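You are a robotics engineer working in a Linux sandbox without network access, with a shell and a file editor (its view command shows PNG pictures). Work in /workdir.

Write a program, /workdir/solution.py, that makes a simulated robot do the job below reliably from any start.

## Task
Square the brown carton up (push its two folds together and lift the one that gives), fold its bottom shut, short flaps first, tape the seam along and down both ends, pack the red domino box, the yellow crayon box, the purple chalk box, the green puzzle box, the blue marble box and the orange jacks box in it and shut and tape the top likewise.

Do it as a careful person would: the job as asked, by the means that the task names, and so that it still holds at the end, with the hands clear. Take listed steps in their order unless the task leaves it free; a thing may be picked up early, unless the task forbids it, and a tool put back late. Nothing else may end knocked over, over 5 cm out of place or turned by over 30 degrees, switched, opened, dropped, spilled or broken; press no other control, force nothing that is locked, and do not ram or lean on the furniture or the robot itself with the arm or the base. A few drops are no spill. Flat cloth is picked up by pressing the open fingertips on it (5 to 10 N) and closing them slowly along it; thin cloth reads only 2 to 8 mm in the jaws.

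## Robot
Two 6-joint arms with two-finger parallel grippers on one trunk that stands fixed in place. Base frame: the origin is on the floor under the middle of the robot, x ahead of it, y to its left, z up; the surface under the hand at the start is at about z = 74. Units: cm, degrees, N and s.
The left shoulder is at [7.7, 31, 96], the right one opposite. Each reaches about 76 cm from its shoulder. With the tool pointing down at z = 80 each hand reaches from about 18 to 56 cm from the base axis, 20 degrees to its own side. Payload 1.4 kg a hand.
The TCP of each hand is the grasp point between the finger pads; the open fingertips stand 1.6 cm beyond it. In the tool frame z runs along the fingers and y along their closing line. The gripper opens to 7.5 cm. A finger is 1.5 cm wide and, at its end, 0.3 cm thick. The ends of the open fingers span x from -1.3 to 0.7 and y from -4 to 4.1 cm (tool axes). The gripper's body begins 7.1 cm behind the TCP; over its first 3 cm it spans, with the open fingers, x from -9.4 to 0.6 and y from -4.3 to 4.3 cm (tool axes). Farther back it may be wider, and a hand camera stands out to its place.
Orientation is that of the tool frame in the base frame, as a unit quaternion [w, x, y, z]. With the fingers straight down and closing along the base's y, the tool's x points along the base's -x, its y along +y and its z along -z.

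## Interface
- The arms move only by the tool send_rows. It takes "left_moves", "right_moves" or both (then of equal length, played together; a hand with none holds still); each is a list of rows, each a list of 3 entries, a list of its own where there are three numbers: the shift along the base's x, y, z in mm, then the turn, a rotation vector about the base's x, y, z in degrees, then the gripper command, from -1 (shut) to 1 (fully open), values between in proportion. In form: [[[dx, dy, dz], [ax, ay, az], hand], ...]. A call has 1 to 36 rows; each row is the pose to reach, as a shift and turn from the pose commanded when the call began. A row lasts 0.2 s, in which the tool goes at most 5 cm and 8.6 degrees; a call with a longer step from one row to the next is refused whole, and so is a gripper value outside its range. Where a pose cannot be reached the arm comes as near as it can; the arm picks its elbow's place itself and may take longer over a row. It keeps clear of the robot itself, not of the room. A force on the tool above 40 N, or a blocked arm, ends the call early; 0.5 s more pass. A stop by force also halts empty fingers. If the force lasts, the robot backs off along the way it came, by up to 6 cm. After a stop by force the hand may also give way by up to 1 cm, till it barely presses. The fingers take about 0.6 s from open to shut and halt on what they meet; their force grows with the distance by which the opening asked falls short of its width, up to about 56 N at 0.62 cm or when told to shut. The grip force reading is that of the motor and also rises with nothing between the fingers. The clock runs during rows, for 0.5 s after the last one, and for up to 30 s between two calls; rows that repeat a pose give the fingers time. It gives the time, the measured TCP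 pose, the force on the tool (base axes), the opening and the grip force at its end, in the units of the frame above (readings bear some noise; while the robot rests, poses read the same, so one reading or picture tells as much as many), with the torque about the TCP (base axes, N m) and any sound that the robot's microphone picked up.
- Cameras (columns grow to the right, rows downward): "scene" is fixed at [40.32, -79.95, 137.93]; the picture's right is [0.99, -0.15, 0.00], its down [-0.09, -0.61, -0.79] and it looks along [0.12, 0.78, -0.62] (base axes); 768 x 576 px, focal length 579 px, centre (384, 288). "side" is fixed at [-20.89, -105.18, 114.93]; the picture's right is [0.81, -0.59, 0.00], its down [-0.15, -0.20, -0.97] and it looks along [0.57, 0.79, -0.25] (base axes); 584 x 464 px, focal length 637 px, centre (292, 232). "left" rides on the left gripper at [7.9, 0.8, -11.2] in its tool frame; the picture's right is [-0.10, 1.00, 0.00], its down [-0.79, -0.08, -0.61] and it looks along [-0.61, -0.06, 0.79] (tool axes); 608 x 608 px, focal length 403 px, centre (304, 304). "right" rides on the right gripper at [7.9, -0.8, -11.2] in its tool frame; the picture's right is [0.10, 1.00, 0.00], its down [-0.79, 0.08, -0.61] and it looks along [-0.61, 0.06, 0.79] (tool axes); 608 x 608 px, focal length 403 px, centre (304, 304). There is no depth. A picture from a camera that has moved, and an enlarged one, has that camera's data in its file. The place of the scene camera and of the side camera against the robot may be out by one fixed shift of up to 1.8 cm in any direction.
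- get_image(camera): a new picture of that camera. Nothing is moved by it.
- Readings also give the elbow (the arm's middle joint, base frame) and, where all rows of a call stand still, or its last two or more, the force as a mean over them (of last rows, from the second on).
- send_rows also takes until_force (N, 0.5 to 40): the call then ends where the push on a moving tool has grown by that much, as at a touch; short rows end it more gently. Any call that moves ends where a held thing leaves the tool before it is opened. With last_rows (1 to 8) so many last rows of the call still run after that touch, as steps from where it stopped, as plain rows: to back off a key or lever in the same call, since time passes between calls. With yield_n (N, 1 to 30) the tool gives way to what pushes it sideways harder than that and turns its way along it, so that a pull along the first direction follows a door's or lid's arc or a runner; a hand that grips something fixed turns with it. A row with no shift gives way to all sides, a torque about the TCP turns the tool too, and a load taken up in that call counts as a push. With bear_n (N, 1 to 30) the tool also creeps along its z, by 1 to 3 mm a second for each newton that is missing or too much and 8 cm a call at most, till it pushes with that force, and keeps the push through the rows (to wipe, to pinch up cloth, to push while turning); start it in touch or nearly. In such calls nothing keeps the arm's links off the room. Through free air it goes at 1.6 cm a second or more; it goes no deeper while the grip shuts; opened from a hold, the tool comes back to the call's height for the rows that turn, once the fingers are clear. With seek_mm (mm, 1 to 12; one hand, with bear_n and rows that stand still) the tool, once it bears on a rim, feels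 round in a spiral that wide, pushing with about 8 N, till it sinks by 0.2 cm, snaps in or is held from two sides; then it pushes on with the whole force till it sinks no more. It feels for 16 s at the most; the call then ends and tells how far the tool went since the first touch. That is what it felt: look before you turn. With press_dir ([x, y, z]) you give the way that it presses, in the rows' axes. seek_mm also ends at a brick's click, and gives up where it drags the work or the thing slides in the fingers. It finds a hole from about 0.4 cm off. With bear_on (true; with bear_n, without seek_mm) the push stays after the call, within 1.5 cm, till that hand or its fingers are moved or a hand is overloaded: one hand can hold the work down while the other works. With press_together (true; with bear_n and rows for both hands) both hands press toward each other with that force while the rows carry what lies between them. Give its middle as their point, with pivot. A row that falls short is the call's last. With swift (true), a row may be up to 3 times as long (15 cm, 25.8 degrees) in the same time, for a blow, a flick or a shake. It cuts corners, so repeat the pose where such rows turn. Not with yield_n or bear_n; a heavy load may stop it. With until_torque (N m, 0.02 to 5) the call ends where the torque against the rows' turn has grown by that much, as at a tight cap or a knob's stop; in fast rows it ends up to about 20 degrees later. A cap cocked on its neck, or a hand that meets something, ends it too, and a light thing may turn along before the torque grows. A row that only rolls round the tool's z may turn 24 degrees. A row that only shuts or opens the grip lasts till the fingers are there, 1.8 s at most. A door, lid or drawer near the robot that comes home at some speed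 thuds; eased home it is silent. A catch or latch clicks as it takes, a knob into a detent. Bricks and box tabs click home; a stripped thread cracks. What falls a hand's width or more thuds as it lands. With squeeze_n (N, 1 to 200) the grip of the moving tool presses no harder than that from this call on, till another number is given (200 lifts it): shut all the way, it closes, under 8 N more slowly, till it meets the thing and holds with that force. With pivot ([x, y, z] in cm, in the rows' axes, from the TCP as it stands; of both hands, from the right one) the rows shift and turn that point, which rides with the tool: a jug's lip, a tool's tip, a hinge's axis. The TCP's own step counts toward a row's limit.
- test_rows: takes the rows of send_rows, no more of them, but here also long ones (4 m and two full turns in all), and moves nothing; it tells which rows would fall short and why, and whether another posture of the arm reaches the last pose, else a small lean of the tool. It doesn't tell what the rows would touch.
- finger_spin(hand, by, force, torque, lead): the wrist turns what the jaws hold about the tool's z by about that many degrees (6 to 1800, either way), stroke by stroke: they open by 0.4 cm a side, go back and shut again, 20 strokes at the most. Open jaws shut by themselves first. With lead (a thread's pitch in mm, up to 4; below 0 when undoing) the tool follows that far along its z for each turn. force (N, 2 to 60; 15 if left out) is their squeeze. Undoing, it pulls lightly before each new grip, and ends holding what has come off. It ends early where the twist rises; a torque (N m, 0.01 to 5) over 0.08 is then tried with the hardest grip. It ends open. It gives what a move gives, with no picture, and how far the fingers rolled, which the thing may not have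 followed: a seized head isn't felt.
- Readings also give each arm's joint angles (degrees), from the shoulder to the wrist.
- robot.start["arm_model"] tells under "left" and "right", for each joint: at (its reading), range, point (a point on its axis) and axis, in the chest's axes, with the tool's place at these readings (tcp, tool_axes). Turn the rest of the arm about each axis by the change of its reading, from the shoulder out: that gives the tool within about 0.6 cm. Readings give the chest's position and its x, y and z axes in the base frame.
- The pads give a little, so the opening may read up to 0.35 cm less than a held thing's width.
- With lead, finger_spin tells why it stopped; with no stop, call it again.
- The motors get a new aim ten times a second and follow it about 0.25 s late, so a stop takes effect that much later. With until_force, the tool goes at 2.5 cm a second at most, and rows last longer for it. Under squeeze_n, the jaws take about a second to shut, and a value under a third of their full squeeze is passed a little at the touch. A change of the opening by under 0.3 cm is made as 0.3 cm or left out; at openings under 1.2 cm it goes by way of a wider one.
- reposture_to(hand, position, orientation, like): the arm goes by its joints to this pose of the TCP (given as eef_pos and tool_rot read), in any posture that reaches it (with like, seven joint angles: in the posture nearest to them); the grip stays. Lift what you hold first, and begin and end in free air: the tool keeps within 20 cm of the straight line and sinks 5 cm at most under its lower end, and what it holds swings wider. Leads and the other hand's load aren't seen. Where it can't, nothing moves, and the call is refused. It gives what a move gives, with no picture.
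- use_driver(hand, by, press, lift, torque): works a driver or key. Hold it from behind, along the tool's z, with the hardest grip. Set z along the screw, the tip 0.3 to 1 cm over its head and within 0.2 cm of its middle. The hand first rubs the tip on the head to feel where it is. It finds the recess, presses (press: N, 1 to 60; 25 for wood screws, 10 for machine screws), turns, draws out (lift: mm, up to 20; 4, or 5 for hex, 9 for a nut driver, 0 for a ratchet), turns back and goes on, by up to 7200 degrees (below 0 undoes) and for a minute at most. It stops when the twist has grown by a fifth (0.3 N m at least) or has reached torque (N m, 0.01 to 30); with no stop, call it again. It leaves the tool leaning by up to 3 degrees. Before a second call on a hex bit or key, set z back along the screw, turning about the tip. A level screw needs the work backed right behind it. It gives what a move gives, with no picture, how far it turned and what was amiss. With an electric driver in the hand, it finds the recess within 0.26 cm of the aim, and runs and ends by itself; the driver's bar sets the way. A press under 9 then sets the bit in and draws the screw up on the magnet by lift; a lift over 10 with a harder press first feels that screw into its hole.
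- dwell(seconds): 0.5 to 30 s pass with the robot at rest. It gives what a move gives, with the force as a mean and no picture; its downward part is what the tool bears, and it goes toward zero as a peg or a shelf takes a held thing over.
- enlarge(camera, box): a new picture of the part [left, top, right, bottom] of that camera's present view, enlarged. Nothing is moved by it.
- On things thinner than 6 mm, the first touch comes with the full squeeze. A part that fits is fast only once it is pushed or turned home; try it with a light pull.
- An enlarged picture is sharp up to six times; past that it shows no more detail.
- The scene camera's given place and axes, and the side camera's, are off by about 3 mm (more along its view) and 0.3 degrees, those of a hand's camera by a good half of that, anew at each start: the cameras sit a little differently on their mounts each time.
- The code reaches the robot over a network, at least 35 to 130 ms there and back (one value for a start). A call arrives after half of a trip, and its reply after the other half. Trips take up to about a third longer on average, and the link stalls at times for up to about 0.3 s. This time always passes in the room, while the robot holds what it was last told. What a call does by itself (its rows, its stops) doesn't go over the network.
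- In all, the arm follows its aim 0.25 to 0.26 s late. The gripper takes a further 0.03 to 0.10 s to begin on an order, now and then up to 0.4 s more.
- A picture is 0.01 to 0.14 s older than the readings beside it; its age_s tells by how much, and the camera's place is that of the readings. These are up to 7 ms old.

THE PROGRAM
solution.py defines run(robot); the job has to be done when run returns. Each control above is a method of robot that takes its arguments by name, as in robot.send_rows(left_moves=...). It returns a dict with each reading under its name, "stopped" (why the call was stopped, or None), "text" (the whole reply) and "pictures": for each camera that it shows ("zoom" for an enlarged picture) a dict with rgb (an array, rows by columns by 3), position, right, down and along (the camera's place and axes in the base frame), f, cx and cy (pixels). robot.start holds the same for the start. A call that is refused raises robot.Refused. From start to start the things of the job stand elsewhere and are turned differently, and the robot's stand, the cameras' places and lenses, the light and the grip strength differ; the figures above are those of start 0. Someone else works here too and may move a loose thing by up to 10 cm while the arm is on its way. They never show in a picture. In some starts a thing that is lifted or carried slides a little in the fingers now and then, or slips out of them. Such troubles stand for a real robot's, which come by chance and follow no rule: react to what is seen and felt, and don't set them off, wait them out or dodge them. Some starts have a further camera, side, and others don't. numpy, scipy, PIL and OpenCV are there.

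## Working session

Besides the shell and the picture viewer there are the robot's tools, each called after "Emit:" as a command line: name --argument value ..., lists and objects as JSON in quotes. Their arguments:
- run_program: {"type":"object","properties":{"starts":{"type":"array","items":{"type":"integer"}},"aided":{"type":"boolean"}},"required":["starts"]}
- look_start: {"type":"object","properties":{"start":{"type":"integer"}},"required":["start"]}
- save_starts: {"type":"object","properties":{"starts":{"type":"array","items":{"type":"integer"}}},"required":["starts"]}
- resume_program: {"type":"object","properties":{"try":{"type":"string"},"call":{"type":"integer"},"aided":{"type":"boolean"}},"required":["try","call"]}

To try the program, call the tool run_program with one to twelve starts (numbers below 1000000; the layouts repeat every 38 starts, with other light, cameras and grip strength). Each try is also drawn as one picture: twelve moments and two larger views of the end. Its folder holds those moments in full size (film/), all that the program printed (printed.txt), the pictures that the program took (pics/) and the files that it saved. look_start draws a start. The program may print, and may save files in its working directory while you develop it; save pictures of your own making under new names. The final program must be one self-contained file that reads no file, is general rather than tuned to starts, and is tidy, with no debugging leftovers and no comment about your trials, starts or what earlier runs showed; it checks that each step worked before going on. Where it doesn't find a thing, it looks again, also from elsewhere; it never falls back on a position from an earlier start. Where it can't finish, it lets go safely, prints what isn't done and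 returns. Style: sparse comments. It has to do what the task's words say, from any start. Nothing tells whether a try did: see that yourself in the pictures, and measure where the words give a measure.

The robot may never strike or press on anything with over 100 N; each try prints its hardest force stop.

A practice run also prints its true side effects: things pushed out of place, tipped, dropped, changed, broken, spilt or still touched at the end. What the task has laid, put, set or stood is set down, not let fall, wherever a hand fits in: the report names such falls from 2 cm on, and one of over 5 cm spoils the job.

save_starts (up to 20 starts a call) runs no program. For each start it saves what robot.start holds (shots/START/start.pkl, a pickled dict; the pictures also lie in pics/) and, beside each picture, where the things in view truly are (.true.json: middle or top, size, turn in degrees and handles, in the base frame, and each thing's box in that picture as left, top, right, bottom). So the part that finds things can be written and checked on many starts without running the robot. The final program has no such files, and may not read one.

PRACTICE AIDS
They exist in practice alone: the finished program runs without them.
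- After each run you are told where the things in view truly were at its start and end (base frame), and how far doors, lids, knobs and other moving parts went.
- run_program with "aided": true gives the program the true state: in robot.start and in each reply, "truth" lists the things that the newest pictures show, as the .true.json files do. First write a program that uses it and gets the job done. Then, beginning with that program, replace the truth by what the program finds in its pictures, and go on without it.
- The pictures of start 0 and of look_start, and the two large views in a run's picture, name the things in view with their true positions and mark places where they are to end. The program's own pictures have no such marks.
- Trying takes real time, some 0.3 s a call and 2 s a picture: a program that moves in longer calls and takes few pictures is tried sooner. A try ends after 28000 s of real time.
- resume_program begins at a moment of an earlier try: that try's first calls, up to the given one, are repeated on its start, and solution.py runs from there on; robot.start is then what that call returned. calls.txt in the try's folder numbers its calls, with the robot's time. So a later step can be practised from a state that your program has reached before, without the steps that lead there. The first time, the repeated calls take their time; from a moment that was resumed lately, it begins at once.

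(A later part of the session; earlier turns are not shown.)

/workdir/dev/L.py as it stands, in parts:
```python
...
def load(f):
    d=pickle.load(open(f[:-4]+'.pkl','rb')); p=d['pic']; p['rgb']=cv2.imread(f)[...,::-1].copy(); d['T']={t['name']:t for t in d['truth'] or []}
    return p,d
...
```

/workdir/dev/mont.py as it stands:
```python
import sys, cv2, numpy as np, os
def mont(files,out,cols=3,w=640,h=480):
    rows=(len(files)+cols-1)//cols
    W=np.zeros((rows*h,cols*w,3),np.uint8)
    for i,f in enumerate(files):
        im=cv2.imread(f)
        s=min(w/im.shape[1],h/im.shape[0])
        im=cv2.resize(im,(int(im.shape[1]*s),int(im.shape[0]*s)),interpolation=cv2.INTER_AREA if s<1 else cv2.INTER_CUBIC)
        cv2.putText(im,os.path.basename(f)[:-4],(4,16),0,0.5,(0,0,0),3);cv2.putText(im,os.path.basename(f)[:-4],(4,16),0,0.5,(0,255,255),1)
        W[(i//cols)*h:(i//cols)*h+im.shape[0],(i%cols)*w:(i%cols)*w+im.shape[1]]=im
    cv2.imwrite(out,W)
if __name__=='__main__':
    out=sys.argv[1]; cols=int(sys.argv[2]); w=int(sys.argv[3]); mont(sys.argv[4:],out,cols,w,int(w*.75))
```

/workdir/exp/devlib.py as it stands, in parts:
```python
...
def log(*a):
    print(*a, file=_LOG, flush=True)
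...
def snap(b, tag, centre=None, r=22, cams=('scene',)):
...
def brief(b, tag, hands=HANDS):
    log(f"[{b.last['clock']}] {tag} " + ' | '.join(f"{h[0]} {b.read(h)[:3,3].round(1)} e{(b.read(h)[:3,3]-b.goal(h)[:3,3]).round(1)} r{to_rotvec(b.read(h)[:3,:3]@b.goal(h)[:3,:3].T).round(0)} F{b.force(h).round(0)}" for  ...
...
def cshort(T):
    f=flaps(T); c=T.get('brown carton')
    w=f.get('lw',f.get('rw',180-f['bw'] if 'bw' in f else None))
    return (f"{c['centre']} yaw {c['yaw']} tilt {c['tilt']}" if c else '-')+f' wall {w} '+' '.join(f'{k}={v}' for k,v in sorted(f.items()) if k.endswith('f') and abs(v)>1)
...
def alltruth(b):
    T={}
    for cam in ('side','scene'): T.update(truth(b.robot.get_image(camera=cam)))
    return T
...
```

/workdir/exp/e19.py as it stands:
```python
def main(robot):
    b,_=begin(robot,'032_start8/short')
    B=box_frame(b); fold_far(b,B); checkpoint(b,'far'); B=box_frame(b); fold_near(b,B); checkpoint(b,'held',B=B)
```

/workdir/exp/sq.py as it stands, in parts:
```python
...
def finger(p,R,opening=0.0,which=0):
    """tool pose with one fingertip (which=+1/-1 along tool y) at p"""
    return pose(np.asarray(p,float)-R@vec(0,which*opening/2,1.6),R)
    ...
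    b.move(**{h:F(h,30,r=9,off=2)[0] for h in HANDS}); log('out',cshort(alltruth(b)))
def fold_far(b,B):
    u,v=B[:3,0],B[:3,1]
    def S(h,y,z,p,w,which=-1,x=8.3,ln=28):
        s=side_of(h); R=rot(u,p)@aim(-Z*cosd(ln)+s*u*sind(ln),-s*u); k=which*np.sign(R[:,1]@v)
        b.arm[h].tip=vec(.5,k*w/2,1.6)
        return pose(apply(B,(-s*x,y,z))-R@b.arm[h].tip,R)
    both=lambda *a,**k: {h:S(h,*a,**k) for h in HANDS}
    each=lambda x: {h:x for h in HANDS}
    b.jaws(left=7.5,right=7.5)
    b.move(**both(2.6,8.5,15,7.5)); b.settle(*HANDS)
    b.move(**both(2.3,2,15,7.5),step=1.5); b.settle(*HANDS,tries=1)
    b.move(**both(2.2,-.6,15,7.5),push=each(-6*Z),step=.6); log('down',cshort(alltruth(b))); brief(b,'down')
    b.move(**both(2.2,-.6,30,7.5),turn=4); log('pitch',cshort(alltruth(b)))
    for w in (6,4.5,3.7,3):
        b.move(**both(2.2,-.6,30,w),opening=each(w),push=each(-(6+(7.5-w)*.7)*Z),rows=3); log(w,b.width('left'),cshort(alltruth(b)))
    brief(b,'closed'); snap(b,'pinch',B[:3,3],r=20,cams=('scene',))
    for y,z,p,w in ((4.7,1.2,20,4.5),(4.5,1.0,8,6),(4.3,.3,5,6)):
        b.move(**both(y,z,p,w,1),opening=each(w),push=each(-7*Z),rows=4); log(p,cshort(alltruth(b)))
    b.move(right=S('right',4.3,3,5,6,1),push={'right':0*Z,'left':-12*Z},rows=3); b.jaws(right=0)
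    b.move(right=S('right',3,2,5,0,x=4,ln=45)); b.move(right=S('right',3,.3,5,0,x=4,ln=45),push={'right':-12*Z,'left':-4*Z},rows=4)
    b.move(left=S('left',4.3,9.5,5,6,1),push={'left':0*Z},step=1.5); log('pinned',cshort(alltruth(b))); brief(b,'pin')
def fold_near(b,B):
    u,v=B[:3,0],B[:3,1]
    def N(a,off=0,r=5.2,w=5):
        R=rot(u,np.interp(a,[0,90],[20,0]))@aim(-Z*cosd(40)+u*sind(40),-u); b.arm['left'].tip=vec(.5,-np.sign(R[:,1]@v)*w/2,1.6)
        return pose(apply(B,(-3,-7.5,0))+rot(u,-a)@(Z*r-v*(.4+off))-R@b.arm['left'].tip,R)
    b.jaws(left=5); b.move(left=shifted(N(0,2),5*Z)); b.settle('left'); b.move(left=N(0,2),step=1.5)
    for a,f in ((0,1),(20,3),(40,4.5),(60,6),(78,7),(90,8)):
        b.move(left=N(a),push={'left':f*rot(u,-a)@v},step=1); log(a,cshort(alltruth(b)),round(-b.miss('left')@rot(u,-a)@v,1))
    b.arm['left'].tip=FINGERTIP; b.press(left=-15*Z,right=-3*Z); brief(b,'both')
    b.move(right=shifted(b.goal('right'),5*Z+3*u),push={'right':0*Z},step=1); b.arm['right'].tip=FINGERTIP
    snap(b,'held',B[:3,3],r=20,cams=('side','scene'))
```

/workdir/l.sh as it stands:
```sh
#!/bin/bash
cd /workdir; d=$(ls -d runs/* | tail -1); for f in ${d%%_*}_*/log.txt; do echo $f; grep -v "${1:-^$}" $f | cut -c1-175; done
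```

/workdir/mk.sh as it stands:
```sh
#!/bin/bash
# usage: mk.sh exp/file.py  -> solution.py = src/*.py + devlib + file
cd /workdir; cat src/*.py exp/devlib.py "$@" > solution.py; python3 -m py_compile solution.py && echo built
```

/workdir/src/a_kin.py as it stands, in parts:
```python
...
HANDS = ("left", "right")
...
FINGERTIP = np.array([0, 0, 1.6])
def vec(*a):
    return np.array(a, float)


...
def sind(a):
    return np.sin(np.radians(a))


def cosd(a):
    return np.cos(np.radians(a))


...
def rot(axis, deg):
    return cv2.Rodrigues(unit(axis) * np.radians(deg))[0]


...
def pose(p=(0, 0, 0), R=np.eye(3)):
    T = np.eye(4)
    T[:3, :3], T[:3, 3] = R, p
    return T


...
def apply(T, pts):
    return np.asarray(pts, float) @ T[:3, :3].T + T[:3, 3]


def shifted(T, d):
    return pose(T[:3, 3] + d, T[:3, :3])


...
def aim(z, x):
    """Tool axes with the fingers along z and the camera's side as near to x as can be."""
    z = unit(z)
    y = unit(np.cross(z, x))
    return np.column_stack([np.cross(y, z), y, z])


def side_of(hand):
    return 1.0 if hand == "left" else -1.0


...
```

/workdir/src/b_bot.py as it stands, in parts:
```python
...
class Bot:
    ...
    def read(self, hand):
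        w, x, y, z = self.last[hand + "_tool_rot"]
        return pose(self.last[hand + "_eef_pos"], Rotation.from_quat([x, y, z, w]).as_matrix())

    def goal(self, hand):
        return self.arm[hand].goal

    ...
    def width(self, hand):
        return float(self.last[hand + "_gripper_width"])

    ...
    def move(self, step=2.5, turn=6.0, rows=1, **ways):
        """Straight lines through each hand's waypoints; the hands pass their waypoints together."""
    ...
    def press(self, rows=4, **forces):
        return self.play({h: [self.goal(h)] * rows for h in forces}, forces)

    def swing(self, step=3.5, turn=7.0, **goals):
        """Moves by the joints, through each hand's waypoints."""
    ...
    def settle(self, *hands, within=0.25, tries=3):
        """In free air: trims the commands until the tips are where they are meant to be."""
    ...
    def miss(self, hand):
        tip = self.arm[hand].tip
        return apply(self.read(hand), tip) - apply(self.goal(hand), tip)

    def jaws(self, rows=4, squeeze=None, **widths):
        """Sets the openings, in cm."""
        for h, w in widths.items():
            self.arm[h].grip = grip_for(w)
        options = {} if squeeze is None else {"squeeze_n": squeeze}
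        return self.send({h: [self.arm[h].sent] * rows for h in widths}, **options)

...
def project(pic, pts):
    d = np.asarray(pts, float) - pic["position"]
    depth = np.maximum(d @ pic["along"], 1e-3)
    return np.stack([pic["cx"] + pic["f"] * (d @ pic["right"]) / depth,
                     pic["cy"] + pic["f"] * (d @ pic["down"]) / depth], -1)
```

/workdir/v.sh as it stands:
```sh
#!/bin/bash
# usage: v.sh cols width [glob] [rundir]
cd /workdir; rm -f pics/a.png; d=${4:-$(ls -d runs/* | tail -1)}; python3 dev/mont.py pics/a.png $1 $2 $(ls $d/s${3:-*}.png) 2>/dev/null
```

Emit:
resume_program --try "032_start8" --call 118 --aided true

```text
start 8: the program ran to its end; ended at 151 s after 80 calls; force stops 0; side effects: post carton left bottom is still touched; post carton back bottom is still touched; post carton front bottom is still touched; picture: runs/035_start8/film.png
truly, at the start (base frame, cm): brown carton middle [43.2, -19.4, 74.2], turned -92.0 degrees; red domino box middle [41.5, 15.8, 75.7], turned -13.0 degrees; brown carton inside top [39.2, -19.3, 81.8], turned -92.0 degrees; yellow crayon box middle [42.1, 4.5, 75.1], turned 111.0 degrees; purple chalk box middle [69.0, 16.5, 75.3], turned -173.0 degrees; green puzzle box middle [57.2, 28.9, 75.8], turned 40.0 degrees; blue marble box middle [37.2, 27.4, 75.8], turned -57.0 degrees; orange jacks box middle [59.5, 2.6, 75.5], turned -144.0 degrees; brown carton left bottom flap middle [35.3, -15.7, 74.8], turned to 0.0 degrees (shut 90.0, open 0.0); brown carton front bottom flap middle [34.8, -19.1, 74.2], turned to 0.0 degrees (shut 90.0, open 0.0); brown carton left wall middle [43.3, -15.9, 74.8], turned to 2.0 degrees (shut 90.0, open 0.0); brown carton back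 bottom flap middle [34.3, -34.1, 75.1], turned to 0.0 degrees (shut 90.0, open 0.0); brown carton back wall middle [42.7, -34.4, 75.1], turned to 178.0 degrees (shut 90.0, open 0.0); brown carton left top flap middle [51.3, -16.2, 74.8], turned to 0.0 degrees (shut 90.0, open 0.0); brown carton front top flap middle [51.6, -19.7, 74.2], turned to 0.0 degrees (shut 90.0, open 0.0); brown carton right bottom flap middle [34.6, -37.7, 74.4], turned to -0.0 degrees (shut 90.0, open 0.0)
truly, at the end (base frame, cm): brown carton middle [35.2, -11.3, 86.1], turned -91.0 degrees; red domino box middle [41.5, 15.8, 75.7], turned -13.0 degrees; brown carton inside top [42.5, -11.3, 90.8], turned -91.0 degrees; purple chalk box middle [69.0, 16.5, 75.3], turned -173.0 degrees; green puzzle box middle [57.2, 28.9, 75.8], turned 40.0 degrees; blue marble box middle [37.2, 27.4, 75.8], turned -57.0 degrees; orange jacks box middle [59.5, 2.6, 75.5], turned -144.0 degrees; brown carton front bottom flap middle [35.3, -11.3, 94.4], turned to 13.6 degrees (shut 90.0, open 0.0); brown carton left bottom flap middle [42.5, -4.1, 90.2], turned to 101.3 degrees (shut 90.0, open 0.0); brown carton right bottom flap middle [42.4, -19.1, 92.2], turned to 72.0 degrees (shut 90.0, open 0.0); brown carton back bottom flap middle [49.5, -11.8, 95.9], turned to 4.0 degrees (shut 90.0, open 0.0); brown carton left wall middle [43.0, -0.4, 86.8], turned to 88.4 degrees (shut 90.0, open 0.0); brown carton right wall middle [42.8, -22.7, 86.8], turned to 88.4 degrees (shut 90.0, open 0.0); brown carton back wall middle [50.5, -11.8, 87.6], turned to 91.6 degrees (shut 90.0, open 0.0); brown carton front top flap middle [35.6, -11.3, 77.8], turned to -6.4 degrees (shut 90.0, open 0.0); brown carton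 left top flap middle [43.7, -0.4, 78.9], turned to 1.2 degrees (shut 90.0, open 0.0)
truly, parts that move: brown carton left bottom flap turns from 90 (shut) to 0 (open) degrees: 0 at the start, 0 to 141.5 on the way, 101.3 at the end; brown carton front bottom flap turns from 90 (shut) to 0 (open) degrees: 0 at the start, 0 to 13.6 on the way, 13.6 at the end; brown carton left wall turns from 90 (shut) to 0 (open) degrees: 2 at the start, 2 to 92.5 on the way, 88.4 at the end; brown carton back bottom flap turns from 90 (shut) to 0 (open) degrees: 0 at the start, 0 to 24.2 on the way, 4 at the end; brown carton back wall turns from 90 (shut) to 0 (open) degrees: 178 at the start, 87.4 to 178 on the way, 91.6 at the end; brown carton left top flap turns from 90 (shut) to 0 (open) degrees: 0 at the start, 0 to 1.2 on the way, 1.2 at the end; brown carton front top flap turns from 90 (shut) to 0 (open) degrees: 0 at the start, -6.4 to 0 on the way, -6.4 at the end; brown carton right bottom flap turns from 90 (shut) to 0 (open) degrees: -0 at the start, -0 to 119.9 on the way, 72 at the end
```

```bash
cd /workdir; ./l.sh; ./v.sh 3 450
```

```text
runs/035_start8/log.txt
down [36.8, -12.5, 86.1] yaw -90.0 tilt 90 wall 89.5 bbf=1.2 lbf=118.0 rbf=112.0
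[109.9] down l [49.5 -4.6 92.6] e[-0.4 -0.7 -0.1] r[-1. -0. -2.] F[ 6. -4.  4.] | r [ 49.7 -21.   92. ] e[-0.1  0.2 -0.6] r[1. 1. 0.] F[0. 1. 6.] 
pitch [35.4, -12.3, 86.1] yaw -91.0 tilt 90 wall 90.2 bbf=13.1 lbf=141.5 rbf=119.9
6 6.0 [34.7, -12.1, 86.1] yaw -90.0 tilt 90 wall 89.1 bbf=14.0 lbf=136.4 rbf=113.2
4.5 4.56 [34.1, -12.0, 86.1] yaw -91.0 tilt 90 wall 89.4 bbf=18.4 btf=-3.1 lbf=130.3 rbf=107.7
3.7 3.72 [33.9, -12.0, 86.1] yaw -91.0 tilt 90 wall 89.5 bbf=21.8 lbf=127.6 rbf=106.0
3 3.06 [33.7, -12.0, 86.1] yaw -91.0 tilt 90 wall 89.3 bbf=24.2 btf=-4.1 lbf=125.2 rbf=103.6
[117.4] closed l [47.1 -4.3 92.2] e[-0.1 -0.3 -0.1] r[-1.  0.  0.] F[ 4. -4.  7.] | r [ 47.2 -21.   92. ] e[ 0.1  0.2 -0.2] r[ 0.  0. -0.] F[7. 2. 6.] 
  TRUE pinch [33.7, -12.0, 86.1] yaw -91.0 tilt 90 wall 89.3 bbf=24.2 btf=-4.1 lbf=125.2 rbf=103.6
20 [32.9, -11.8, 86.1] yaw -91.0 tilt 90 wall 89.0 bbf=13.9 lbf=123.1 rbf=112.9
8 [33.0, -11.8, 86.1] yaw -91.0 tilt 90 wall 89.1 bbf=3.5 lbf=107.8 rbf=101.7
5 [33.0, -11.8, 86.1] yaw -91.0 tilt 90 wall 89.1 bbf=1.6 lbf=102.7 rbf=96.9
pinned [34.9, -12.6, 86.2] yaw -88.0 tilt 92 wall 92.5 bbf=14.4 btf=18.6 lbf=100.5 rbf=69.0
[130.9] pin l [ 45.9  -3.5 101.7] e[0.4 0.4 0.4] r[-0.  0.  1.] F[ 6. -5.  4.] | r [ 49.4 -19.7  94.2] e[ 2.1 -2.3  1.7] r[-4. -7. -0.] F[-2. -4. 22.] 
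CHECKPOINT far call 165
0 [35.1, -12.4, 86.3] yaw -88.0 tilt 92 wall 92.5 bbf=15.5 btf=18.3 lbf=100.4 rbf=70.4 rtf=-1.6 -0.4
20 [35.4, -12.0, 86.4] yaw -89.0 tilt 93 wall 92.5 bbf=15.7 btf=18.0 lbf=100.3 rbf=70.6 rtf=-1.8 0.5
40 [35.7, -11.7, 86.4] yaw -91.0 tilt 93 wall 92.5 bbf=15.9 lbf=100.3 rbf=70.8 rtf=-1.9 1.1
60 [35.8, -11.5, 86.5] yaw -91.0 tilt 93 wall 92.5 bbf=16.0 lbf=100.3 ltf=1.1 rbf=71.0 0.6
78 [35.9, -11.4, 86.5] yaw -91.0 tilt 93 wall 92.5 bbf=16.0 lbf=100.2 ltf=1.1 rbf=71.1 0.4
90 [35.7, -11.3, 86.2] yaw -91.0 tilt 92 wall 92.0 bbf=14.8 fbf=2.1 lbf=93.9 ltf=1.1 rbf=71.3 0.4
[149.0] both l [37.9 -7.6 92.2] e[-4.8  0.7 -0.3] r[ 4.  9. -4.] F[-8.  0. 19.] | r [ 49.9 -19.3  94.5] e[ 2.6 -2.   2. ] r[-3. -7. -2.] F[ 0. -3. 14.] 
  TRUE held [35.2, -11.3, 86.1] yaw -91.0 tilt 85 wall 88.4 bbf=4.0 fbf=13.6 ftf=-6.4 lbf=101.3 rbf=71.9 rtf=-1.4
CHECKPOINT held call 198
```

View /workdir/pics/a.png

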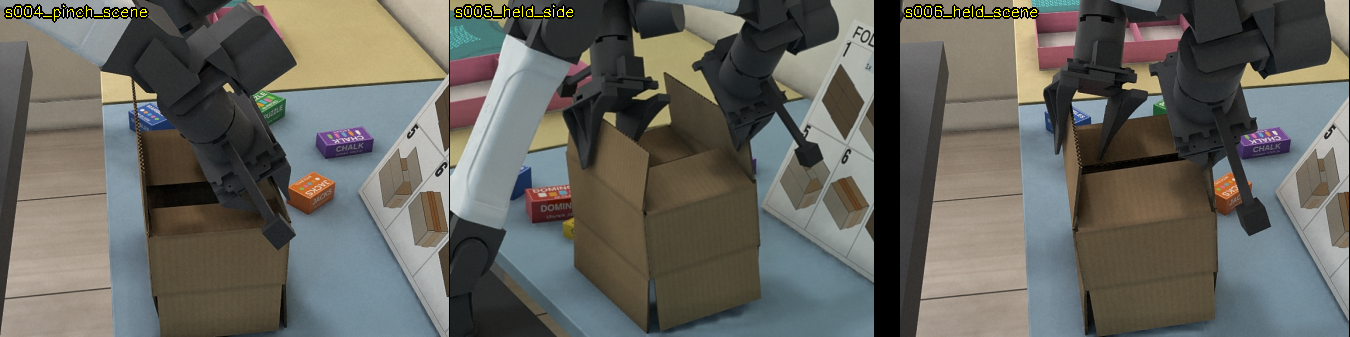

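```bash
cd /workdir; cat > dev/over.py <<'E'
"""overlay of read fingertips and true flap outlines. usage: over.py out scale snap.png..."""
import sys,pickle,numpy as np,cv2
exec(open('/workdir/src/a_kin.py').read()); exec(open('/workdir/src/b_bot.py').read())
out=[]
for f in sys.argv[3:]:
    k=float(sys.argv[2]); im=cv2.resize(cv2.imread(f),None,fx=k,fy=k,interpolation=cv2.INTER_CUBIC); d=pickle.load(open(f[:-4]+'.pkl','rb')); pic=d['pic']; L=d['last']
    im=(255*(im/255.)**.6).astype(np.uint8)
    P=lambda p: tuple((project(pic,p)*k).round().astype(int).tolist())
    for h in HANDS:
        w,x,y,z=L[h+'_tool_rot']; T=pose(L[h+'_eef_pos'],Rotation.from_quat([x,y,z,w]).as_matrix()); o=L[h+'_gripper_width']/2
        for s in (-1,1):
            pts=[(-9.4,s*o,-7.1),(-1.3,s*o,1.6),(.7,s*o,1.6),(.7,s*o,-7.1)]
            for a,b in zip(pts,pts[1:]): cv2.line(im,P(apply(T,a)),P(apply(T,b)),(0,255,0) if h=='left' else (0,0,255),1)
        cv2.circle(im,P(apply(T,(7.9,.8*side_of(h),-11.2))),3,(0,255,255),1)
    for t in d['truth'] or []:
        if 'pivot' in t and 'flap' in t['name']: cv2.line(im,P(t['pivot']),P(2*np.array(t['centre'])-t['pivot']),(255,255,0),1)
    out.append(im)
H=max(i.shape[0] for i in out); cv2.imwrite(sys.argv[1],np.hstack([np.pad(i,((0,H-i.shape[0]),(0,0),(0,0))) for i in out]))
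E
python3 dev/over.py pics/a.png 1.0 runs/035_start8/s004*.png runs/033_start8/s004*.png; python3 -c "
import cv2;print(cv2.imread('/workdir/pics/a.png').shape)
import pickle;d=pickle.load(open('/workdir/runs/035_start8/s004_pinch_scene.pkl','rb'))
for t in d['truth']:
    if 'flap' in t['name'] or 'gun' in t['name']: print(t)"
```

```text
(576, 1352, 3)
{'name': 'brown carton right bottom flap', 'centre': [41.4, -19.6, 89.4], 'handles': [[39.0, -16.7, 88.7]], 'moves': 'turns', 'axis': [-1.0, 0.02, 0.0], 'pivot': [41.3, -23.3, 90.3], 'now': 103.6, 'shut_open': [90.0, 0.0]}
{'name': 'brown carton left bottom flap', 'centre': [41.4, -4.1, 88.1], 'handles': [[43.8, -6.6, 86.4]], 'moves': 'turns', 'axis': [1.0, -0.02, 0.0], 'pivot': [41.5, -1.0, 90.3], 'now': 125.2, 'shut_open': [90.0, 0.0]}
{'name': 'brown carton back bottom flap', 'centre': [47.5, -12.3, 94.2], 'handles': [[46.2, -15.9, 96.9]], 'moves': 'turns', 'axis': [-0.01, -1.0, 0.0], 'pivot': [49.1, -12.3, 90.7], 'now': 24.2, 'shut_open': [90.0, 0.0]}
{'name': 'brown carton left top flap', 'centre': [41.6, -1.0, 78.1], 'handles': [[41.6, -1.0, 75.1]], 'moves': 'turns', 'axis': [-1.0, 0.02, 0.0], 'pivot': [41.5, -1.0, 81.9], 'now': -0.0, 'shut_open': [90.0, 0.0]}
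{'name': 'brown carton right top flap', 'centre': [41.3, -23.3, 78.1], 'handles': [[41.3, -23.3, 75.1]], 'moves': 'turns', 'axis': [1.0, -0.02, 0.0], 'pivot': [41.3, -23.3, 81.9], 'now': -0.0, 'shut_open': [90.0, 0.0]}
{'name': 'brown carton back top flap', 'centre': [49.4, -12.3, 77.8], 'handles': [[49.6, -12.3, 74.8]], 'moves': 'turns', 'axis': [0.01, 1.0, 0.0], 'pivot': [49.1, -12.3, 81.6], 'now': -4.1, 'shut_open': [90.0, 0.0]}
```

View /workdir/pics/a.png

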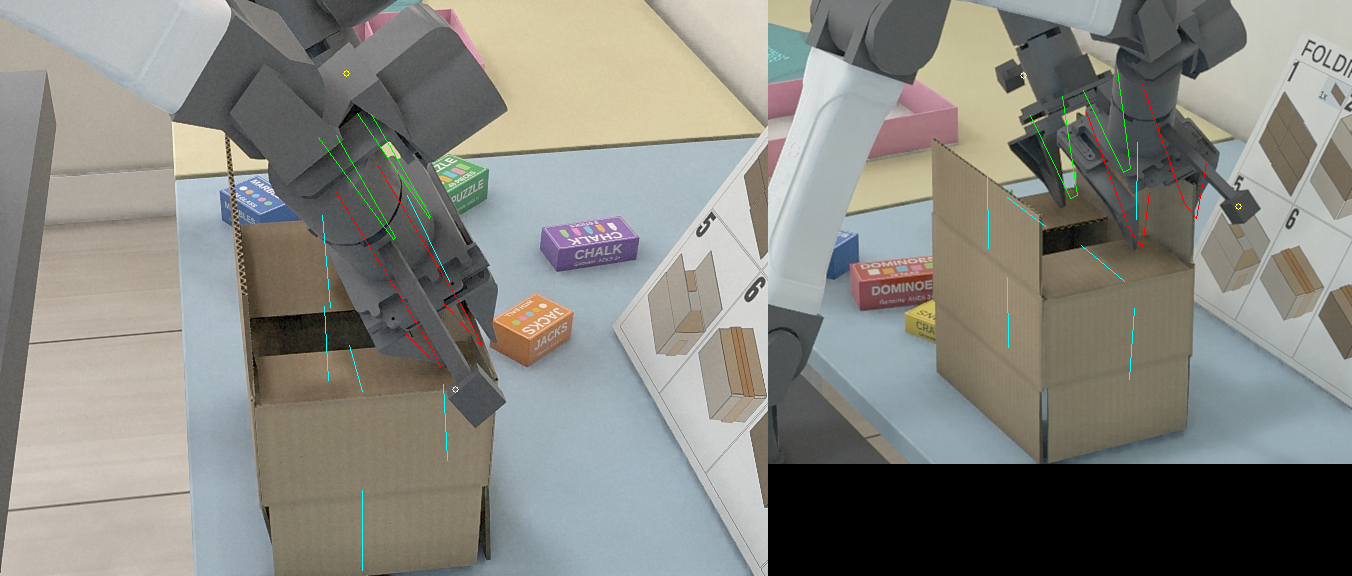

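```bash
cd /workdir; python3 - <<'E'
s=open('exp/sq.py').read()
s=s[:s.index('def fold_far')]+'''def fold_far(b,B):
    u,v=B[:3,0],B[:3,1]
    def S(h,a,r,p=None,w=0,y=0,x=5.8,ln=32,back=0,off=0):
        s=side_of(h); R=rot(u,a if p is None else p)@aim(-Z*cosd(ln)+s*u*sind(ln),-s*u)
        return shifted(finger(apply(B,(-s*x,7.5+y,0))+rot(u,a)@(Z*r+v*off),R,w,np.sign(R[:,1]@v)),-R[:,2]*back)
    both=lambda *a,**k: {h:S(h,*a,**k) for h in HANDS}
    each=lambda x: {h:x for h in HANDS}
    st=lambda t: log(t,cshort(alltruth(b)))
    b.jaws(left=6,right=6)
    b.move(**both(15,10.5,y=2.2)); b.settle(*HANDS)
    b.move(**both(15,5,y=1),step=1.2); b.move(**both(15,1.3),step=1); b.settle(*HANDS,tries=1); st('down')
    b.move(**both(15,.8),opening=each(1.5),rows=6)
    b.jaws(left=0,right=0,squeeze=25,rows=5); st('pinch')
    b.move(**both(51,.8),push=each(-2.5*Z),turn=3); st(51)
    b.move(left=S('left',51,.8,w=2,off=.5),opening={'left':2},push={'left':0*Z,'right':-5*Z},rows=3)
    b.move(left=S('left',51,5,w=2,off=.7),step=1); st('drawn')
    b.move(left=S('left',51,5,p=15,w=2.2,off=.4),opening={'left':2.2}); st('fork')
    b.press(left=-10*Z-2*v); st('pressed'); brief(b,'fork'); snap(b,'fork',B[:3,3],r=20,cams=('side',))
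    b.move(right=S('right',45,.8),opening={'right':4},push={'right':0*Z},rows=4); st('r open')
    b.move(right=S('right',45,.8,back=10),step=1.5); st('r out')
    b.move(left=S('left',70,5,p=12,w=2.8,off=.3),opening={'left':2.8},push={'left':-10*Z},step=.5); st(70)
    b.move(left=S('left',90,5,p=6,w=3.4,off=.3),opening={'left':3.4},push={'left':-11*Z},step=.5); st(90)
    b.jaws(right=0); b.move(right=S('right',90,4.5,p=5,x=4,ln=45,off=4)); b.settle('right')
    b.move(right=S('right',90,4.5,p=5,x=4,ln=45,off=.3),step=1); b.press(right=-12*Z,left=-3*Z)
    b.move(left=S('left',90,5,p=10,w=3.4,off=10),push={'left':0*Z},step=1.5); st('pinned'); brief(b,'pin')
'''+s[s.index('def fold_near'):]
open('exp/sq.py','w').write(s)
E
./mk.sh exp/sq.py exp/e19.py; python3 dev/dry.py 8
```

```text
built
dry ok
```

Emit:
resume_program --try "032_start8" --call 118 --aided true

```text
start 8: the program ran to its end; ended at 127 s after 33 calls; force stops 0; side effects: post carton back bottom is still touched; post carton right bottom is still touched; picture: runs/036_start8/film.png
truly, at the start (base frame, cm): brown carton middle [43.2, -19.4, 74.2], turned -92.0 degrees; red domino box middle [41.5, 15.8, 75.7], turned -13.0 degrees; brown carton inside top [39.2, -19.3, 81.8], turned -92.0 degrees; yellow crayon box middle [42.1, 4.5, 75.1], turned 111.0 degrees; purple chalk box middle [69.0, 16.5, 75.3], turned -173.0 degrees; green puzzle box middle [57.2, 28.9, 75.8], turned 40.0 degrees; blue marble box middle [37.2, 27.4, 75.8], turned -57.0 degrees; orange jacks box middle [59.5, 2.6, 75.5], turned -144.0 degrees; brown carton left bottom flap middle [35.3, -15.7, 74.8], turned to 0.0 degrees (shut 90.0, open 0.0); brown carton front bottom flap middle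 [34.8, -19.1, 74.2], turned to 0.0 degrees (shut 90.0, open 0.0); brown carton left wall middle [43.3, -15.9, 74.8], turned to 2.0 degrees (shut 90.0, open 0.0); brown carton back bottom flap middle [34.3, -34.1, 75.1], turned to 0.0 degrees (shut 90.0, open 0.0); brown carton back wall middle [42.7, -34.4, 75.1], turned to 178.0 degrees (shut 90.0, open 0.0); brown carton left top flap middle [51.3, -16.2, 74.8], turned to 0.0 degrees (shut 90.0, open 0.0); brown carton front top flap middle [51.6, -19.7, 74.2], turned to 0.0 degrees (shut 90.0, open 0.0); brown carton right bottom flap middle [34.6, -37.7, 74.4], turned to -0.0 degrees (shut 90.0, open 0.0)
truly, at the end (base frame, cm): brown carton middle [36.8, -13.9, 86.1], turned -88.0 degrees; red domino box middle [41.5, 15.8, 75.7], turned -13.0 degrees; brown carton inside top [44.5, -13.6, 90.1], turned -88.0 degrees; yellow crayon box middle [42.1, 4.5, 75.1], turned 111.0 degrees; purple chalk box middle [69.0, 16.5, 75.3], turned -173.0 degrees; green puzzle box middle [57.2, 28.9, 75.8], turned 40.0 degrees; blue marble box middle [37.2, 27.4, 75.8], turned -57.0 degrees; orange jacks box middle [59.5, 2.6, 75.5], turned -144.0 degrees; brown carton left bottom flap middle [44.3, -6.0, 90.5], turned to 87.3 degrees (shut 90.0, open 0.0); brown carton back bottom flap middle [50.0, -13.0, 93.9], turned to 34.6 degrees (shut 90.0, open 0.0); brown carton right bottom flap middle [44.6, -20.8, 89.7], turned to 98.7 degrees (shut 90.0, open 0.0); brown carton back wall middle [52.1, -13.0, 86.1], turned to 88.6 degrees (shut 90.0, open 0.0); brown carton right wall middle [44.9, -24.6, 86.1], turned to 91.4 degrees (shut 90.0, open 0.0); brown carton left wall middle [44.1, -2.2, 86.1], turned to 91.4 degrees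 (shut 90.0, open 0.0); brown carton front bottom flap middle [36.7, -13.9, 94.5], turned to -1.4 degrees (shut 90.0, open 0.0); brown carton back top flap middle [52.2, -13.0, 77.8], turned to -1.2 degrees (shut 90.0, open 0.0)
truly, parts that move: brown carton left bottom flap turns from 90 (shut) to 0 (open) degrees: 0 at the start, 0 to 98.7 on the way, 87.3 at the end; brown carton front bottom flap turns from 90 (shut) to 0 (open) degrees: 0 at the start, -3.1 to 0.1 on the way, -1.4 at the end; brown carton left wall turns from 90 (shut) to 0 (open) degrees: 2 at the start, 2 to 92.4 on the way, 91.4 at the end; brown carton back bottom flap turns from 90 (shut) to 0 (open) degrees: 0 at the start, 0 to 50.7 on the way, 34.6 at the end; brown carton back wall turns from 90 (shut) to 0 (open) degrees: 178 at the start, 87.5 to 178 on the way, 88.6 at the end; brown carton left top flap turns from 90 (shut) to 0 (open) degrees: 0 at the start, 0 to 0 on the way, -0 at the end; brown carton front top flap turns from 90 (shut) to 0 (open) degrees: 0 at the start, 0 to 0 on the way, 0 at the end; brown carton right bottom flap turns from 90 (shut) to 0 (open) degrees: -0 at the start, -0 to 98.7 on the way, 98.7 at the end
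```

```bash
cd /workdir; ./l.sh; ./v.sh 3 450
```

```text
runs/036_start8/log.txt
down [37.1, -12.5, 86.1] yaw -91.0 tilt 90 wall 89.6 btf=1.1 lbf=95.8 rbf=86.2
pinch [37.2, -13.1, 86.1] yaw -90.0 tilt 90 wall 90.0 bbf=15.3 btf=1.2 lbf=85.2 rbf=79.3
51 [37.0, -13.8, 86.1] yaw -90.0 tilt 90 wall 92.4 bbf=49.7 lbf=88.8 rbf=84.8
drawn [37.0, -13.8, 86.1] yaw -90.0 tilt 90 wall 92.4 bbf=50.7 fbf=-3.1 lbf=88.7 rbf=85.0
fork [36.9, -13.8, 86.1] yaw -90.0 tilt 90 wall 92.3 bbf=49.1 btf=1.7 fbf=-1.4 lbf=88.7 rbf=84.8
pressed [36.9, -13.8, 86.1] yaw -90.0 tilt 90 wall 92.3 bbf=49.1 btf=1.5 fbf=-1.4 lbf=88.7 rbf=84.8
[124.3] fork l [47.7 -6.5 95.1] e[ 0.7 -0.6 -0.1] r[ 0. -3. -0.] F[-2.  0.  6.] | r [ 50.3 -19.3  92.3] e[ 0.  -0.1  0.3] r[ 0.  0. -1.] F[2. 0. 5.] 
  TRUE fork [36.9, -13.8, 86.1] yaw -90.0 tilt 90 wall 92.3 bbf=49.1 btf=1.5 fbf=-1.4 lbf=88.7 rbf=84.8
  !! STOP stopped in row 4 (left hand): the held thing left the tool; the commanded pose is now the measured one
ABORT Abort('stop') [('main', 594), ('fold_far', 574), ('move', 275), ('_checked', 478), ('_checked', 454)]
  TRUE abort [36.8, -13.9, 86.1] yaw -88.0 tilt 90 wall 91.4 bbf=34.8 btf=-1.2 fbf=-1.4 lbf=87.3 rbf=98.7
```

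View /workdir/pics/a.png

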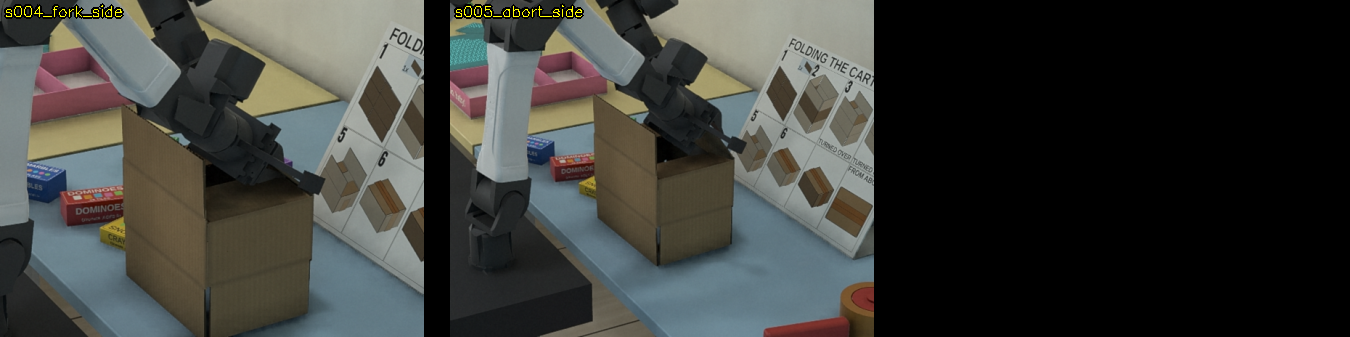

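```bash
cd /workdir; python3 - <<'E'
s=open('exp/sq.py').read()
a=s.index("    b.move(left=S('left',51,.8,w=2,off=.5)"); c=s.index('def fold_near')
s=s[:a]+'''    E=lambda a,back=0: S('left',a,5.5,x=8.2,ln=74,back=back)
    b.move(left=S('left',51,.8),opening={'left':2},push={'left':0*Z,'right':-5*Z},rows=3)
    b.move(left=[S('left',51,4,x=7.5,ln=45),E(51)],step=1.2,turn=5); b.settle('left',tries=1); b.jaws(left=0,rows=5); st('regrip'); log(b.width('left'))
    b.press(left=-6*Z,right=0*Z); b.jaws(right=2); b.move(right=S('right',51,.8,back=10),step=1.5); st('r out')
    b.move(left=E(73),push={'left':-7*Z},turn=3); st(73); brief(b,'73'); snap(b,'side',B[:3,3],r=20,cams=('side',))
    P=lambda a,off: S('right',a,4.8,p=5,x=3,ln=45,off=off)
    b.jaws(right=0); b.move(right=[shifted(b.goal('right'),3*Z),P(73,4)]); b.settle('right')
    b.move(right=P(73,.3),step=1); b.press(right=-8*Z,left=0*Z); st('r on')
    b.jaws(left=1.5); b.move(left=E(76,5),step=1.2); st('l out')
    b.move(right=P(90,.3),push={'right':-12*Z},step=.5); b.move(left=shifted(E(76,5),9*Z)); st('pinned'); brief(b,'pin')
'''+s[c:]
s=s.replace("b.jaws(left=5); b.move(left=shifted(N(0,2),5*Z))","b.jaws(left=5); b.swing(left=shifted(N(0,2),5*Z))")
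open('exp/sq.py','w').write(s)
E
./mk.sh exp/sq.py exp/e19.py; python3 dev/dry.py 8
```

```text
built
dry ok
```

Emit:
resume_program --try "032_start8" --call 118 --aided true

```text
start 8: the program ran to its end; ended at 173 s after 86 calls; force stops 0; side effects: post carton left bottom is still touched; post carton front bottom is still touched; picture: runs/037_start8/film.png
truly, at the start (base frame, cm): brown carton middle [43.2, -19.4, 74.2], turned -92.0 degrees; red domino box middle [41.5, 15.8, 75.7], turned -13.0 degrees; brown carton inside top [39.2, -19.3, 81.8], turned -92.0 degrees; yellow crayon box middle [42.1, 4.5, 75.1], turned 111.0 degrees; purple chalk box middle [69.0, 16.5, 75.3], turned -173.0 degrees; green puzzle box middle [57.2, 28.9, 75.8], turned 40.0 degrees; blue marble box middle [37.2, 27.4, 75.8], turned -57.0 degrees; orange jacks box middle [59.5, 2.6, 75.5], turned -144.0 degrees; brown carton left bottom flap middle [35.3, -15.7, 74.8], turned to 0.0 degrees (shut 90.0, open 0.0); brown carton front bottom flap middle [34.8, -19.1, 74.2], turned to 0.0 degrees (shut 90.0, open 0.0); brown carton left wall middle [43.3, -15.9, 74.8], turned to 2.0 degrees (shut 90.0, open 0.0); brown carton back bottom flap middle [34.3, -34.1, 75.1], turned to 0.0 degrees (shut 90.0, open 0.0); brown carton back wall middle [42.7, -34.4, 75.1], turned to 178.0 degrees (shut 90.0, open 0.0); brown carton left top flap middle [51.3, -16.2, 74.8], turned to 0.0 degrees (shut 90.0, open 0.0); brown carton front top flap middle [51.6, -19.7, 74.2], turned to 0.0 degrees (shut 90.0, open 0.0); brown carton right bottom flap middle [34.6, -37.7, 74.4], turned to -0.0 degrees (shut 90.0, open 0.0)
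truly, at the end (base frame, cm): brown carton middle [34.9, -9.7, 86.1], turned -102.0 degrees; red domino box middle [41.5, 15.8, 75.7], turned -13.0 degrees; brown carton inside top [42.4, -11.4, 90.1], turned -102.0 degrees; yellow crayon box middle [42.3, 5.8, 75.1], turned 110.0 degrees; purple chalk box middle [69.0, 16.5, 75.3], turned -173.0 degrees; green puzzle box middle [57.2, 28.9, 75.8], turned 40.0 degrees; blue marble box middle [37.2, 27.4, 75.8], turned -57.0 degrees; orange jacks box middle [59.5, 2.6, 75.5], turned -144.0 degrees; brown carton front bottom flap middle [35.6, -9.9, 94.5], turned to 10.2 degrees (shut 90.0, open 0.0); brown carton left bottom flap middle [44.2, -4.0, 89.9], turned to 95.7 degrees (shut 90.0, open 0.0); brown carton back bottom flap middle [47.7, -12.1, 93.7], turned to 38.4 degrees (shut 90.0, open 0.0); brown carton right bottom flap middle [40.8, -18.4, 90.7], turned to 83.8 degrees (shut 90.0, open 0.0); brown carton left wall middle [44.9, -0.3, 86.1], turned to 91.5 degrees (shut 90.0, open 0.0); brown carton right wall middle [40.1, -22.1, 86.2], turned to 91.5 degrees (shut 90.0, open 0.0); brown carton back wall middle [50.0, -12.6, 86.2], turned to 88.5 degrees (shut 90.0, open 0.0); brown carton front top flap middle [35.1, -9.8, 77.8], turned to 3.3 degrees (shut 90.0, open 0.0)
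truly, parts that move: brown carton left bottom flap turns from 90 (shut) to 0 (open) degrees: 0 at the start, 0 to 96.8 on the way, 95.7 at the end; brown carton front bottom flap turns from 90 (shut) to 0 (open) degrees: 0 at the start, -8.4 to 10.2 on the way, 10.2 at the end; brown carton left wall turns from 90 (shut) to 0 (open) degrees: 2 at the start, 2 to 92.4 on the way, 91.5 at the end; brown carton back bottom flap turns from 90 (shut) to 0 (open) degrees: 0 at the start, 0 to 72.8 on the way, 38.4 at the end; brown carton back wall turns from 90 (shut) to 0 (open) degrees: 178 at the start, 87.6 to 178 on the way, 88.5 at the end; brown carton left top flap turns from 90 (shut) to 0 (open) degrees: 0 at the start, 0 to 0.5 on the way, 0.5 at the end; brown carton front top flap turns from 90 (shut) to 0 (open) degrees: 0 at the start, 0 to 3.3 on the way, 3.3 at the end; brown carton right bottom flap turns from 90 (shut) to 0 (open) degrees: -0 at the start, -0 to 87.8 on the way, 83.8 at the end
```

```bash
cd /workdir; ./l.sh; ./v.sh 3 450
```

```text
runs/037_start8/log.txt
down [37.0, -12.5, 86.1] yaw -91.0 tilt 90 wall 89.6 lbf=87.8 rbf=86.3
pinch [37.4, -12.7, 86.1] yaw -91.0 tilt 90 wall 90.1 bbf=15.4 lbf=83.9 rbf=78.9
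51 [36.7, -13.4, 86.1] yaw -90.0 tilt 90 wall 92.1 bbf=49.4 lbf=88.6 rbf=85.0
regrip [36.6, -13.5, 86.1] yaw -90.0 tilt 90 wall 92.1 bbf=49.7 btf=2.1 lbf=88.6 rbf=85.2
0.3
r out [36.0, -13.6, 86.2] yaw -91.0 tilt 90 wall 92.4 bbf=48.7 fbf=-1.4 lbf=88.7 rbf=84.7
73 [36.1, -13.5, 86.2] yaw -91.0 tilt 90 wall 92.4 bbf=71.9 fbf=-1.4 lbf=89.2 rbf=87.7
[132.8] 73 l [45.8 -3.1 93.4] e[-0.6 -0.3  1. ] r[-1. -2. -2.] F[ 1. -1. 10.] | r [ 43.8 -24.3  97.7] e[0.2 0.2 0.3] r[-1. -1.  1.] F[ 4.  1. -1.] 
  TRUE side [36.1, -13.5, 86.2] yaw -91.0 tilt 90 wall 92.4 bbf=72.0 fbf=-1.4 lbf=89.2 rbf=87.7
r on [36.0, -13.5, 86.1] yaw -91.0 tilt 90 wall 92.4 bbf=72.8 fbf=-1.4 lbf=89.2 rbf=87.8
l out [33.2, -10.1, 86.1] yaw -100.0 tilt 90 wall 92.4 bbf=41.5 btf=-1.9 lbf=88.5 rbf=83.4
pinned [33.2, -10.1, 86.1] yaw -100.0 tilt 90 wall 92.4 bbf=41.5 btf=-1.8 fbf=-1.4 lbf=88.5 rbf=83.4
[151.0] pin l [ 43.7   1.9 100.2] e[-1.2 -0.1 -1.3] r[-1. -3. -2.] F[-1. -0. -2.] | r [ 47.5 -17.6  92. ] e[ 0.4 -0.9 -0.1] r[-4. -1. -1.] F[ 2. -2. 12.] 
CHECKPOINT far call 171
0 [33.3, -10.1, 86.1] yaw -100.0 tilt 90 wall 92.3 bbf=40.5 btf=-1.2 lbf=88.5 rbf=83.3 -0.4
20 [34.2, -10.2, 86.3] yaw -100.0 tilt 90 wall 92.2 bbf=40.0 btf=4.9 fbf=3.1 lbf=88.4 rbf=83.3 0.1
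40 [34.8, -10.2, 86.1] yaw -101.0 tilt 90 wall 92.0 bbf=39.4 btf=9.6 fbf=5.1 lbf=88.3 rbf=83.4 0.8
60 [35.4, -10.0, 86.1] yaw -102.0 tilt 90 wall 92.1 bbf=39.4 btf=10.7 fbf=4.0 lbf=88.3 rbf=83.3 -0.0
78 [35.4, -9.9, 86.1] yaw -102.0 tilt 90 wall 92.0 bbf=39.2 fbf=5.4 lbf=91.3 rbf=83.4 -0.2
90 [35.4, -9.9, 86.1] yaw -102.0 tilt 90 wall 91.8 bbf=38.8 fbf=7.8 lbf=93.1 rbf=83.5 0.1
[170.2] both l [38.6 -6.9 92.2] e[-3.   0.7 -0.4] r[ 4.  7. -1.] F[-7.  2. 16.] | r [ 49.1 -17.9  92.2] e[ 2.  -1.2  0.1] r[-4. -5. -1.] F[ 3. -2.  3.] 
  TRUE held [34.9, -9.7, 86.1] yaw -102.0 tilt 90 wall 91.5 bbf=38.4 fbf=10.2 ftf=3.3 lbf=95.7 rbf=83.8
CHECKPOINT held call 204
```

View /workdir/pics/a.png

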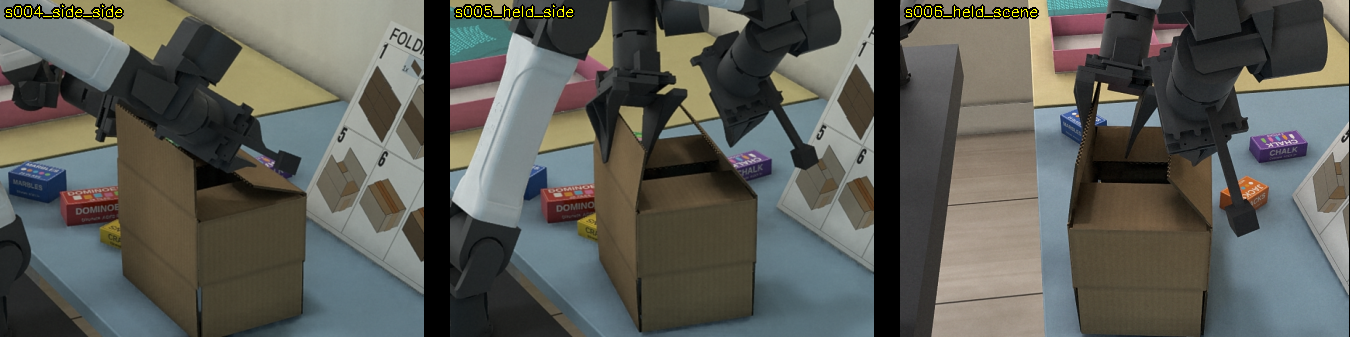

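```bash
cd /workdir; python3 - <<'E'
s=open('exp/sq.py').read()
a=s.index("    b.move(left=E(73),push"); 
s=s[:a]+'''    b.move(left=E(76),push={'left':-10*Z},turn=3); st(76); brief(b,'76')
    P=lambda a,off: S('right',a,5.5,p=5,x=1.5,ln=45,off=off)
    b.jaws(right=0); b.move(right=[shifted(b.goal('right'),3*Z),P(76,4)]); b.settle('right')
    b.move(right=P(76,.3),step=1); b.press(right=-13*Z-1.5*v,left=0*Z); st('r on')
    b.move(left=shifted(E(76),1.1*Z),opening={'left':3},rows=5); st('l open'); brief(b,'open'); b.move(left=shifted(E(76,5),1.1*Z),step=1.2); st('l out')
    b.move(right=P(90,.3),push={'right':-17*Z},step=.5); b.move(left=shifted(E(76,5),9*Z)); st('pinned'); brief(b,'pin')
def fold_near(b,B):
    u,v=B[:3,0],B[:3,1]
    def N(a,off=0,r=5.5,w=4):
        R=rot(u,np.interp(a,[0,90],[20,0]))@aim(-Z*cosd(40)+u*sind(40),-u); b.arm['left'].tip=vec(.5,-np.sign(R[:,1]@v)*w/2,1.6)
        return pose(apply(B,(-4,-7.5,0))+rot(u,-a)@(Z*r-v*(.4+off))-R@b.arm['left'].tip,R)
    b.jaws(left=4); b.swing(left=shifted(N(0,1.5),5*Z)); b.settle('left'); b.move(left=N(0,1.5),step=1.5); more=0
    for a,f in ((0,1),(15,4.5),(30,6.5),(45,8),(60,9),(75,10),(90,11)):
        b.move(left=N(a),push={'left':(f+more)*rot(u,-a)@v},step=1); lag=-b.miss('left')@rot(u,-a)@v; more=np.clip(more+1.5*lag,-1,5); log(a,cshort(alltruth(b)),round(lag,1))
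    b.arm['left'].tip=FINGERTIP; b.press(left=-24*Z,right=-3*Z); brief(b,'both')
    b.move(right=shifted(b.goal('right'),5*Z+3*u),push={'right':0*Z},step=1); b.arm['right'].tip=FINGERTIP; brief(b,'held')
    snap(b,'held',B[:3,3],r=20,cams=('side','scene'))
'''
open('exp/sq.py','w').write(s)
E
./mk.sh exp/sq.py exp/e19.py; python3 dev/dry.py 8; cat exp/e7.py
```

```text
built
dry ok
ROLLER=vec(15.0,-5.8,2.9)
def run(robot):
    b,s=begin(robot,'014_start8/lifted')
    b.move(right=pose((44,-56,81),b.cmd['right'][:3,:3]))
    b.move(right=pose((44,-57,81),rot(Z,-120)@DOWN))
    b.move(right=pose((44,-57,76),rot(Z,-120)@DOWN),step=1); b.jaws(right=7.5)
    b.move(right=pose((42,-55,86),rot(Z,-120)@DOWN))
    g=gun(b); G=pose((*g['centre'][:2],TABLE),rot(Z,g['yaw']))
    hold=pose((-4.5,-1.9,2.1),aim(-Z*cosd(15)+X*sind(15),X))
    log(ik('right',G@hold))
    b.swing(right=shifted(G@hold,Z*6)); settle(b,right=shifted(G@hold,Z*6)); snap(b,'pre',cams=('right',))
    b.move(right=shifted(b.cmd['right'],-Z*6),step=1.5); settle(b,right=G@hold); b.jaws(right=0,rows=6); stat(b,'grip',['right'])
    g=gun(b); G=pose((*g['centre'][:2],TABLE),rot(Z,g['yaw'])); hold=inv(G)@b.read('right'); log(hold)
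    b.move(right=shifted(b.cmd['right'],Z*6),step=1.5); gun(b)
    snap(b,'lift',b.read('right')[:3,3],r=20,cams=('side','right'))
    def tool(p,phi,s=Y):
        a=-Z*cosd(phi)+s*sind(phi); c=np.cross(s,Z)*-1
        R=np.column_stack([a,np.cross(c,a),c]); return pose(p-R@ROLLER,R)@hold
    T=tool(vec(52,-72,82),0); log(ik('right',T))
    b.swing(right=[pose((45,-55,95),b.cmd['right'][:3,:3]@rot(X,0)) if 0 else fk('right',b.joints('right')+vec(0,-25,15,10,0,0)),T]); stat(b,'up',['right']); gun(b)
    snap(b,'up',vec(50,-68,85),r=20,cams=('side','right'))
    checkpoint(b,'up',hold=hold)
```

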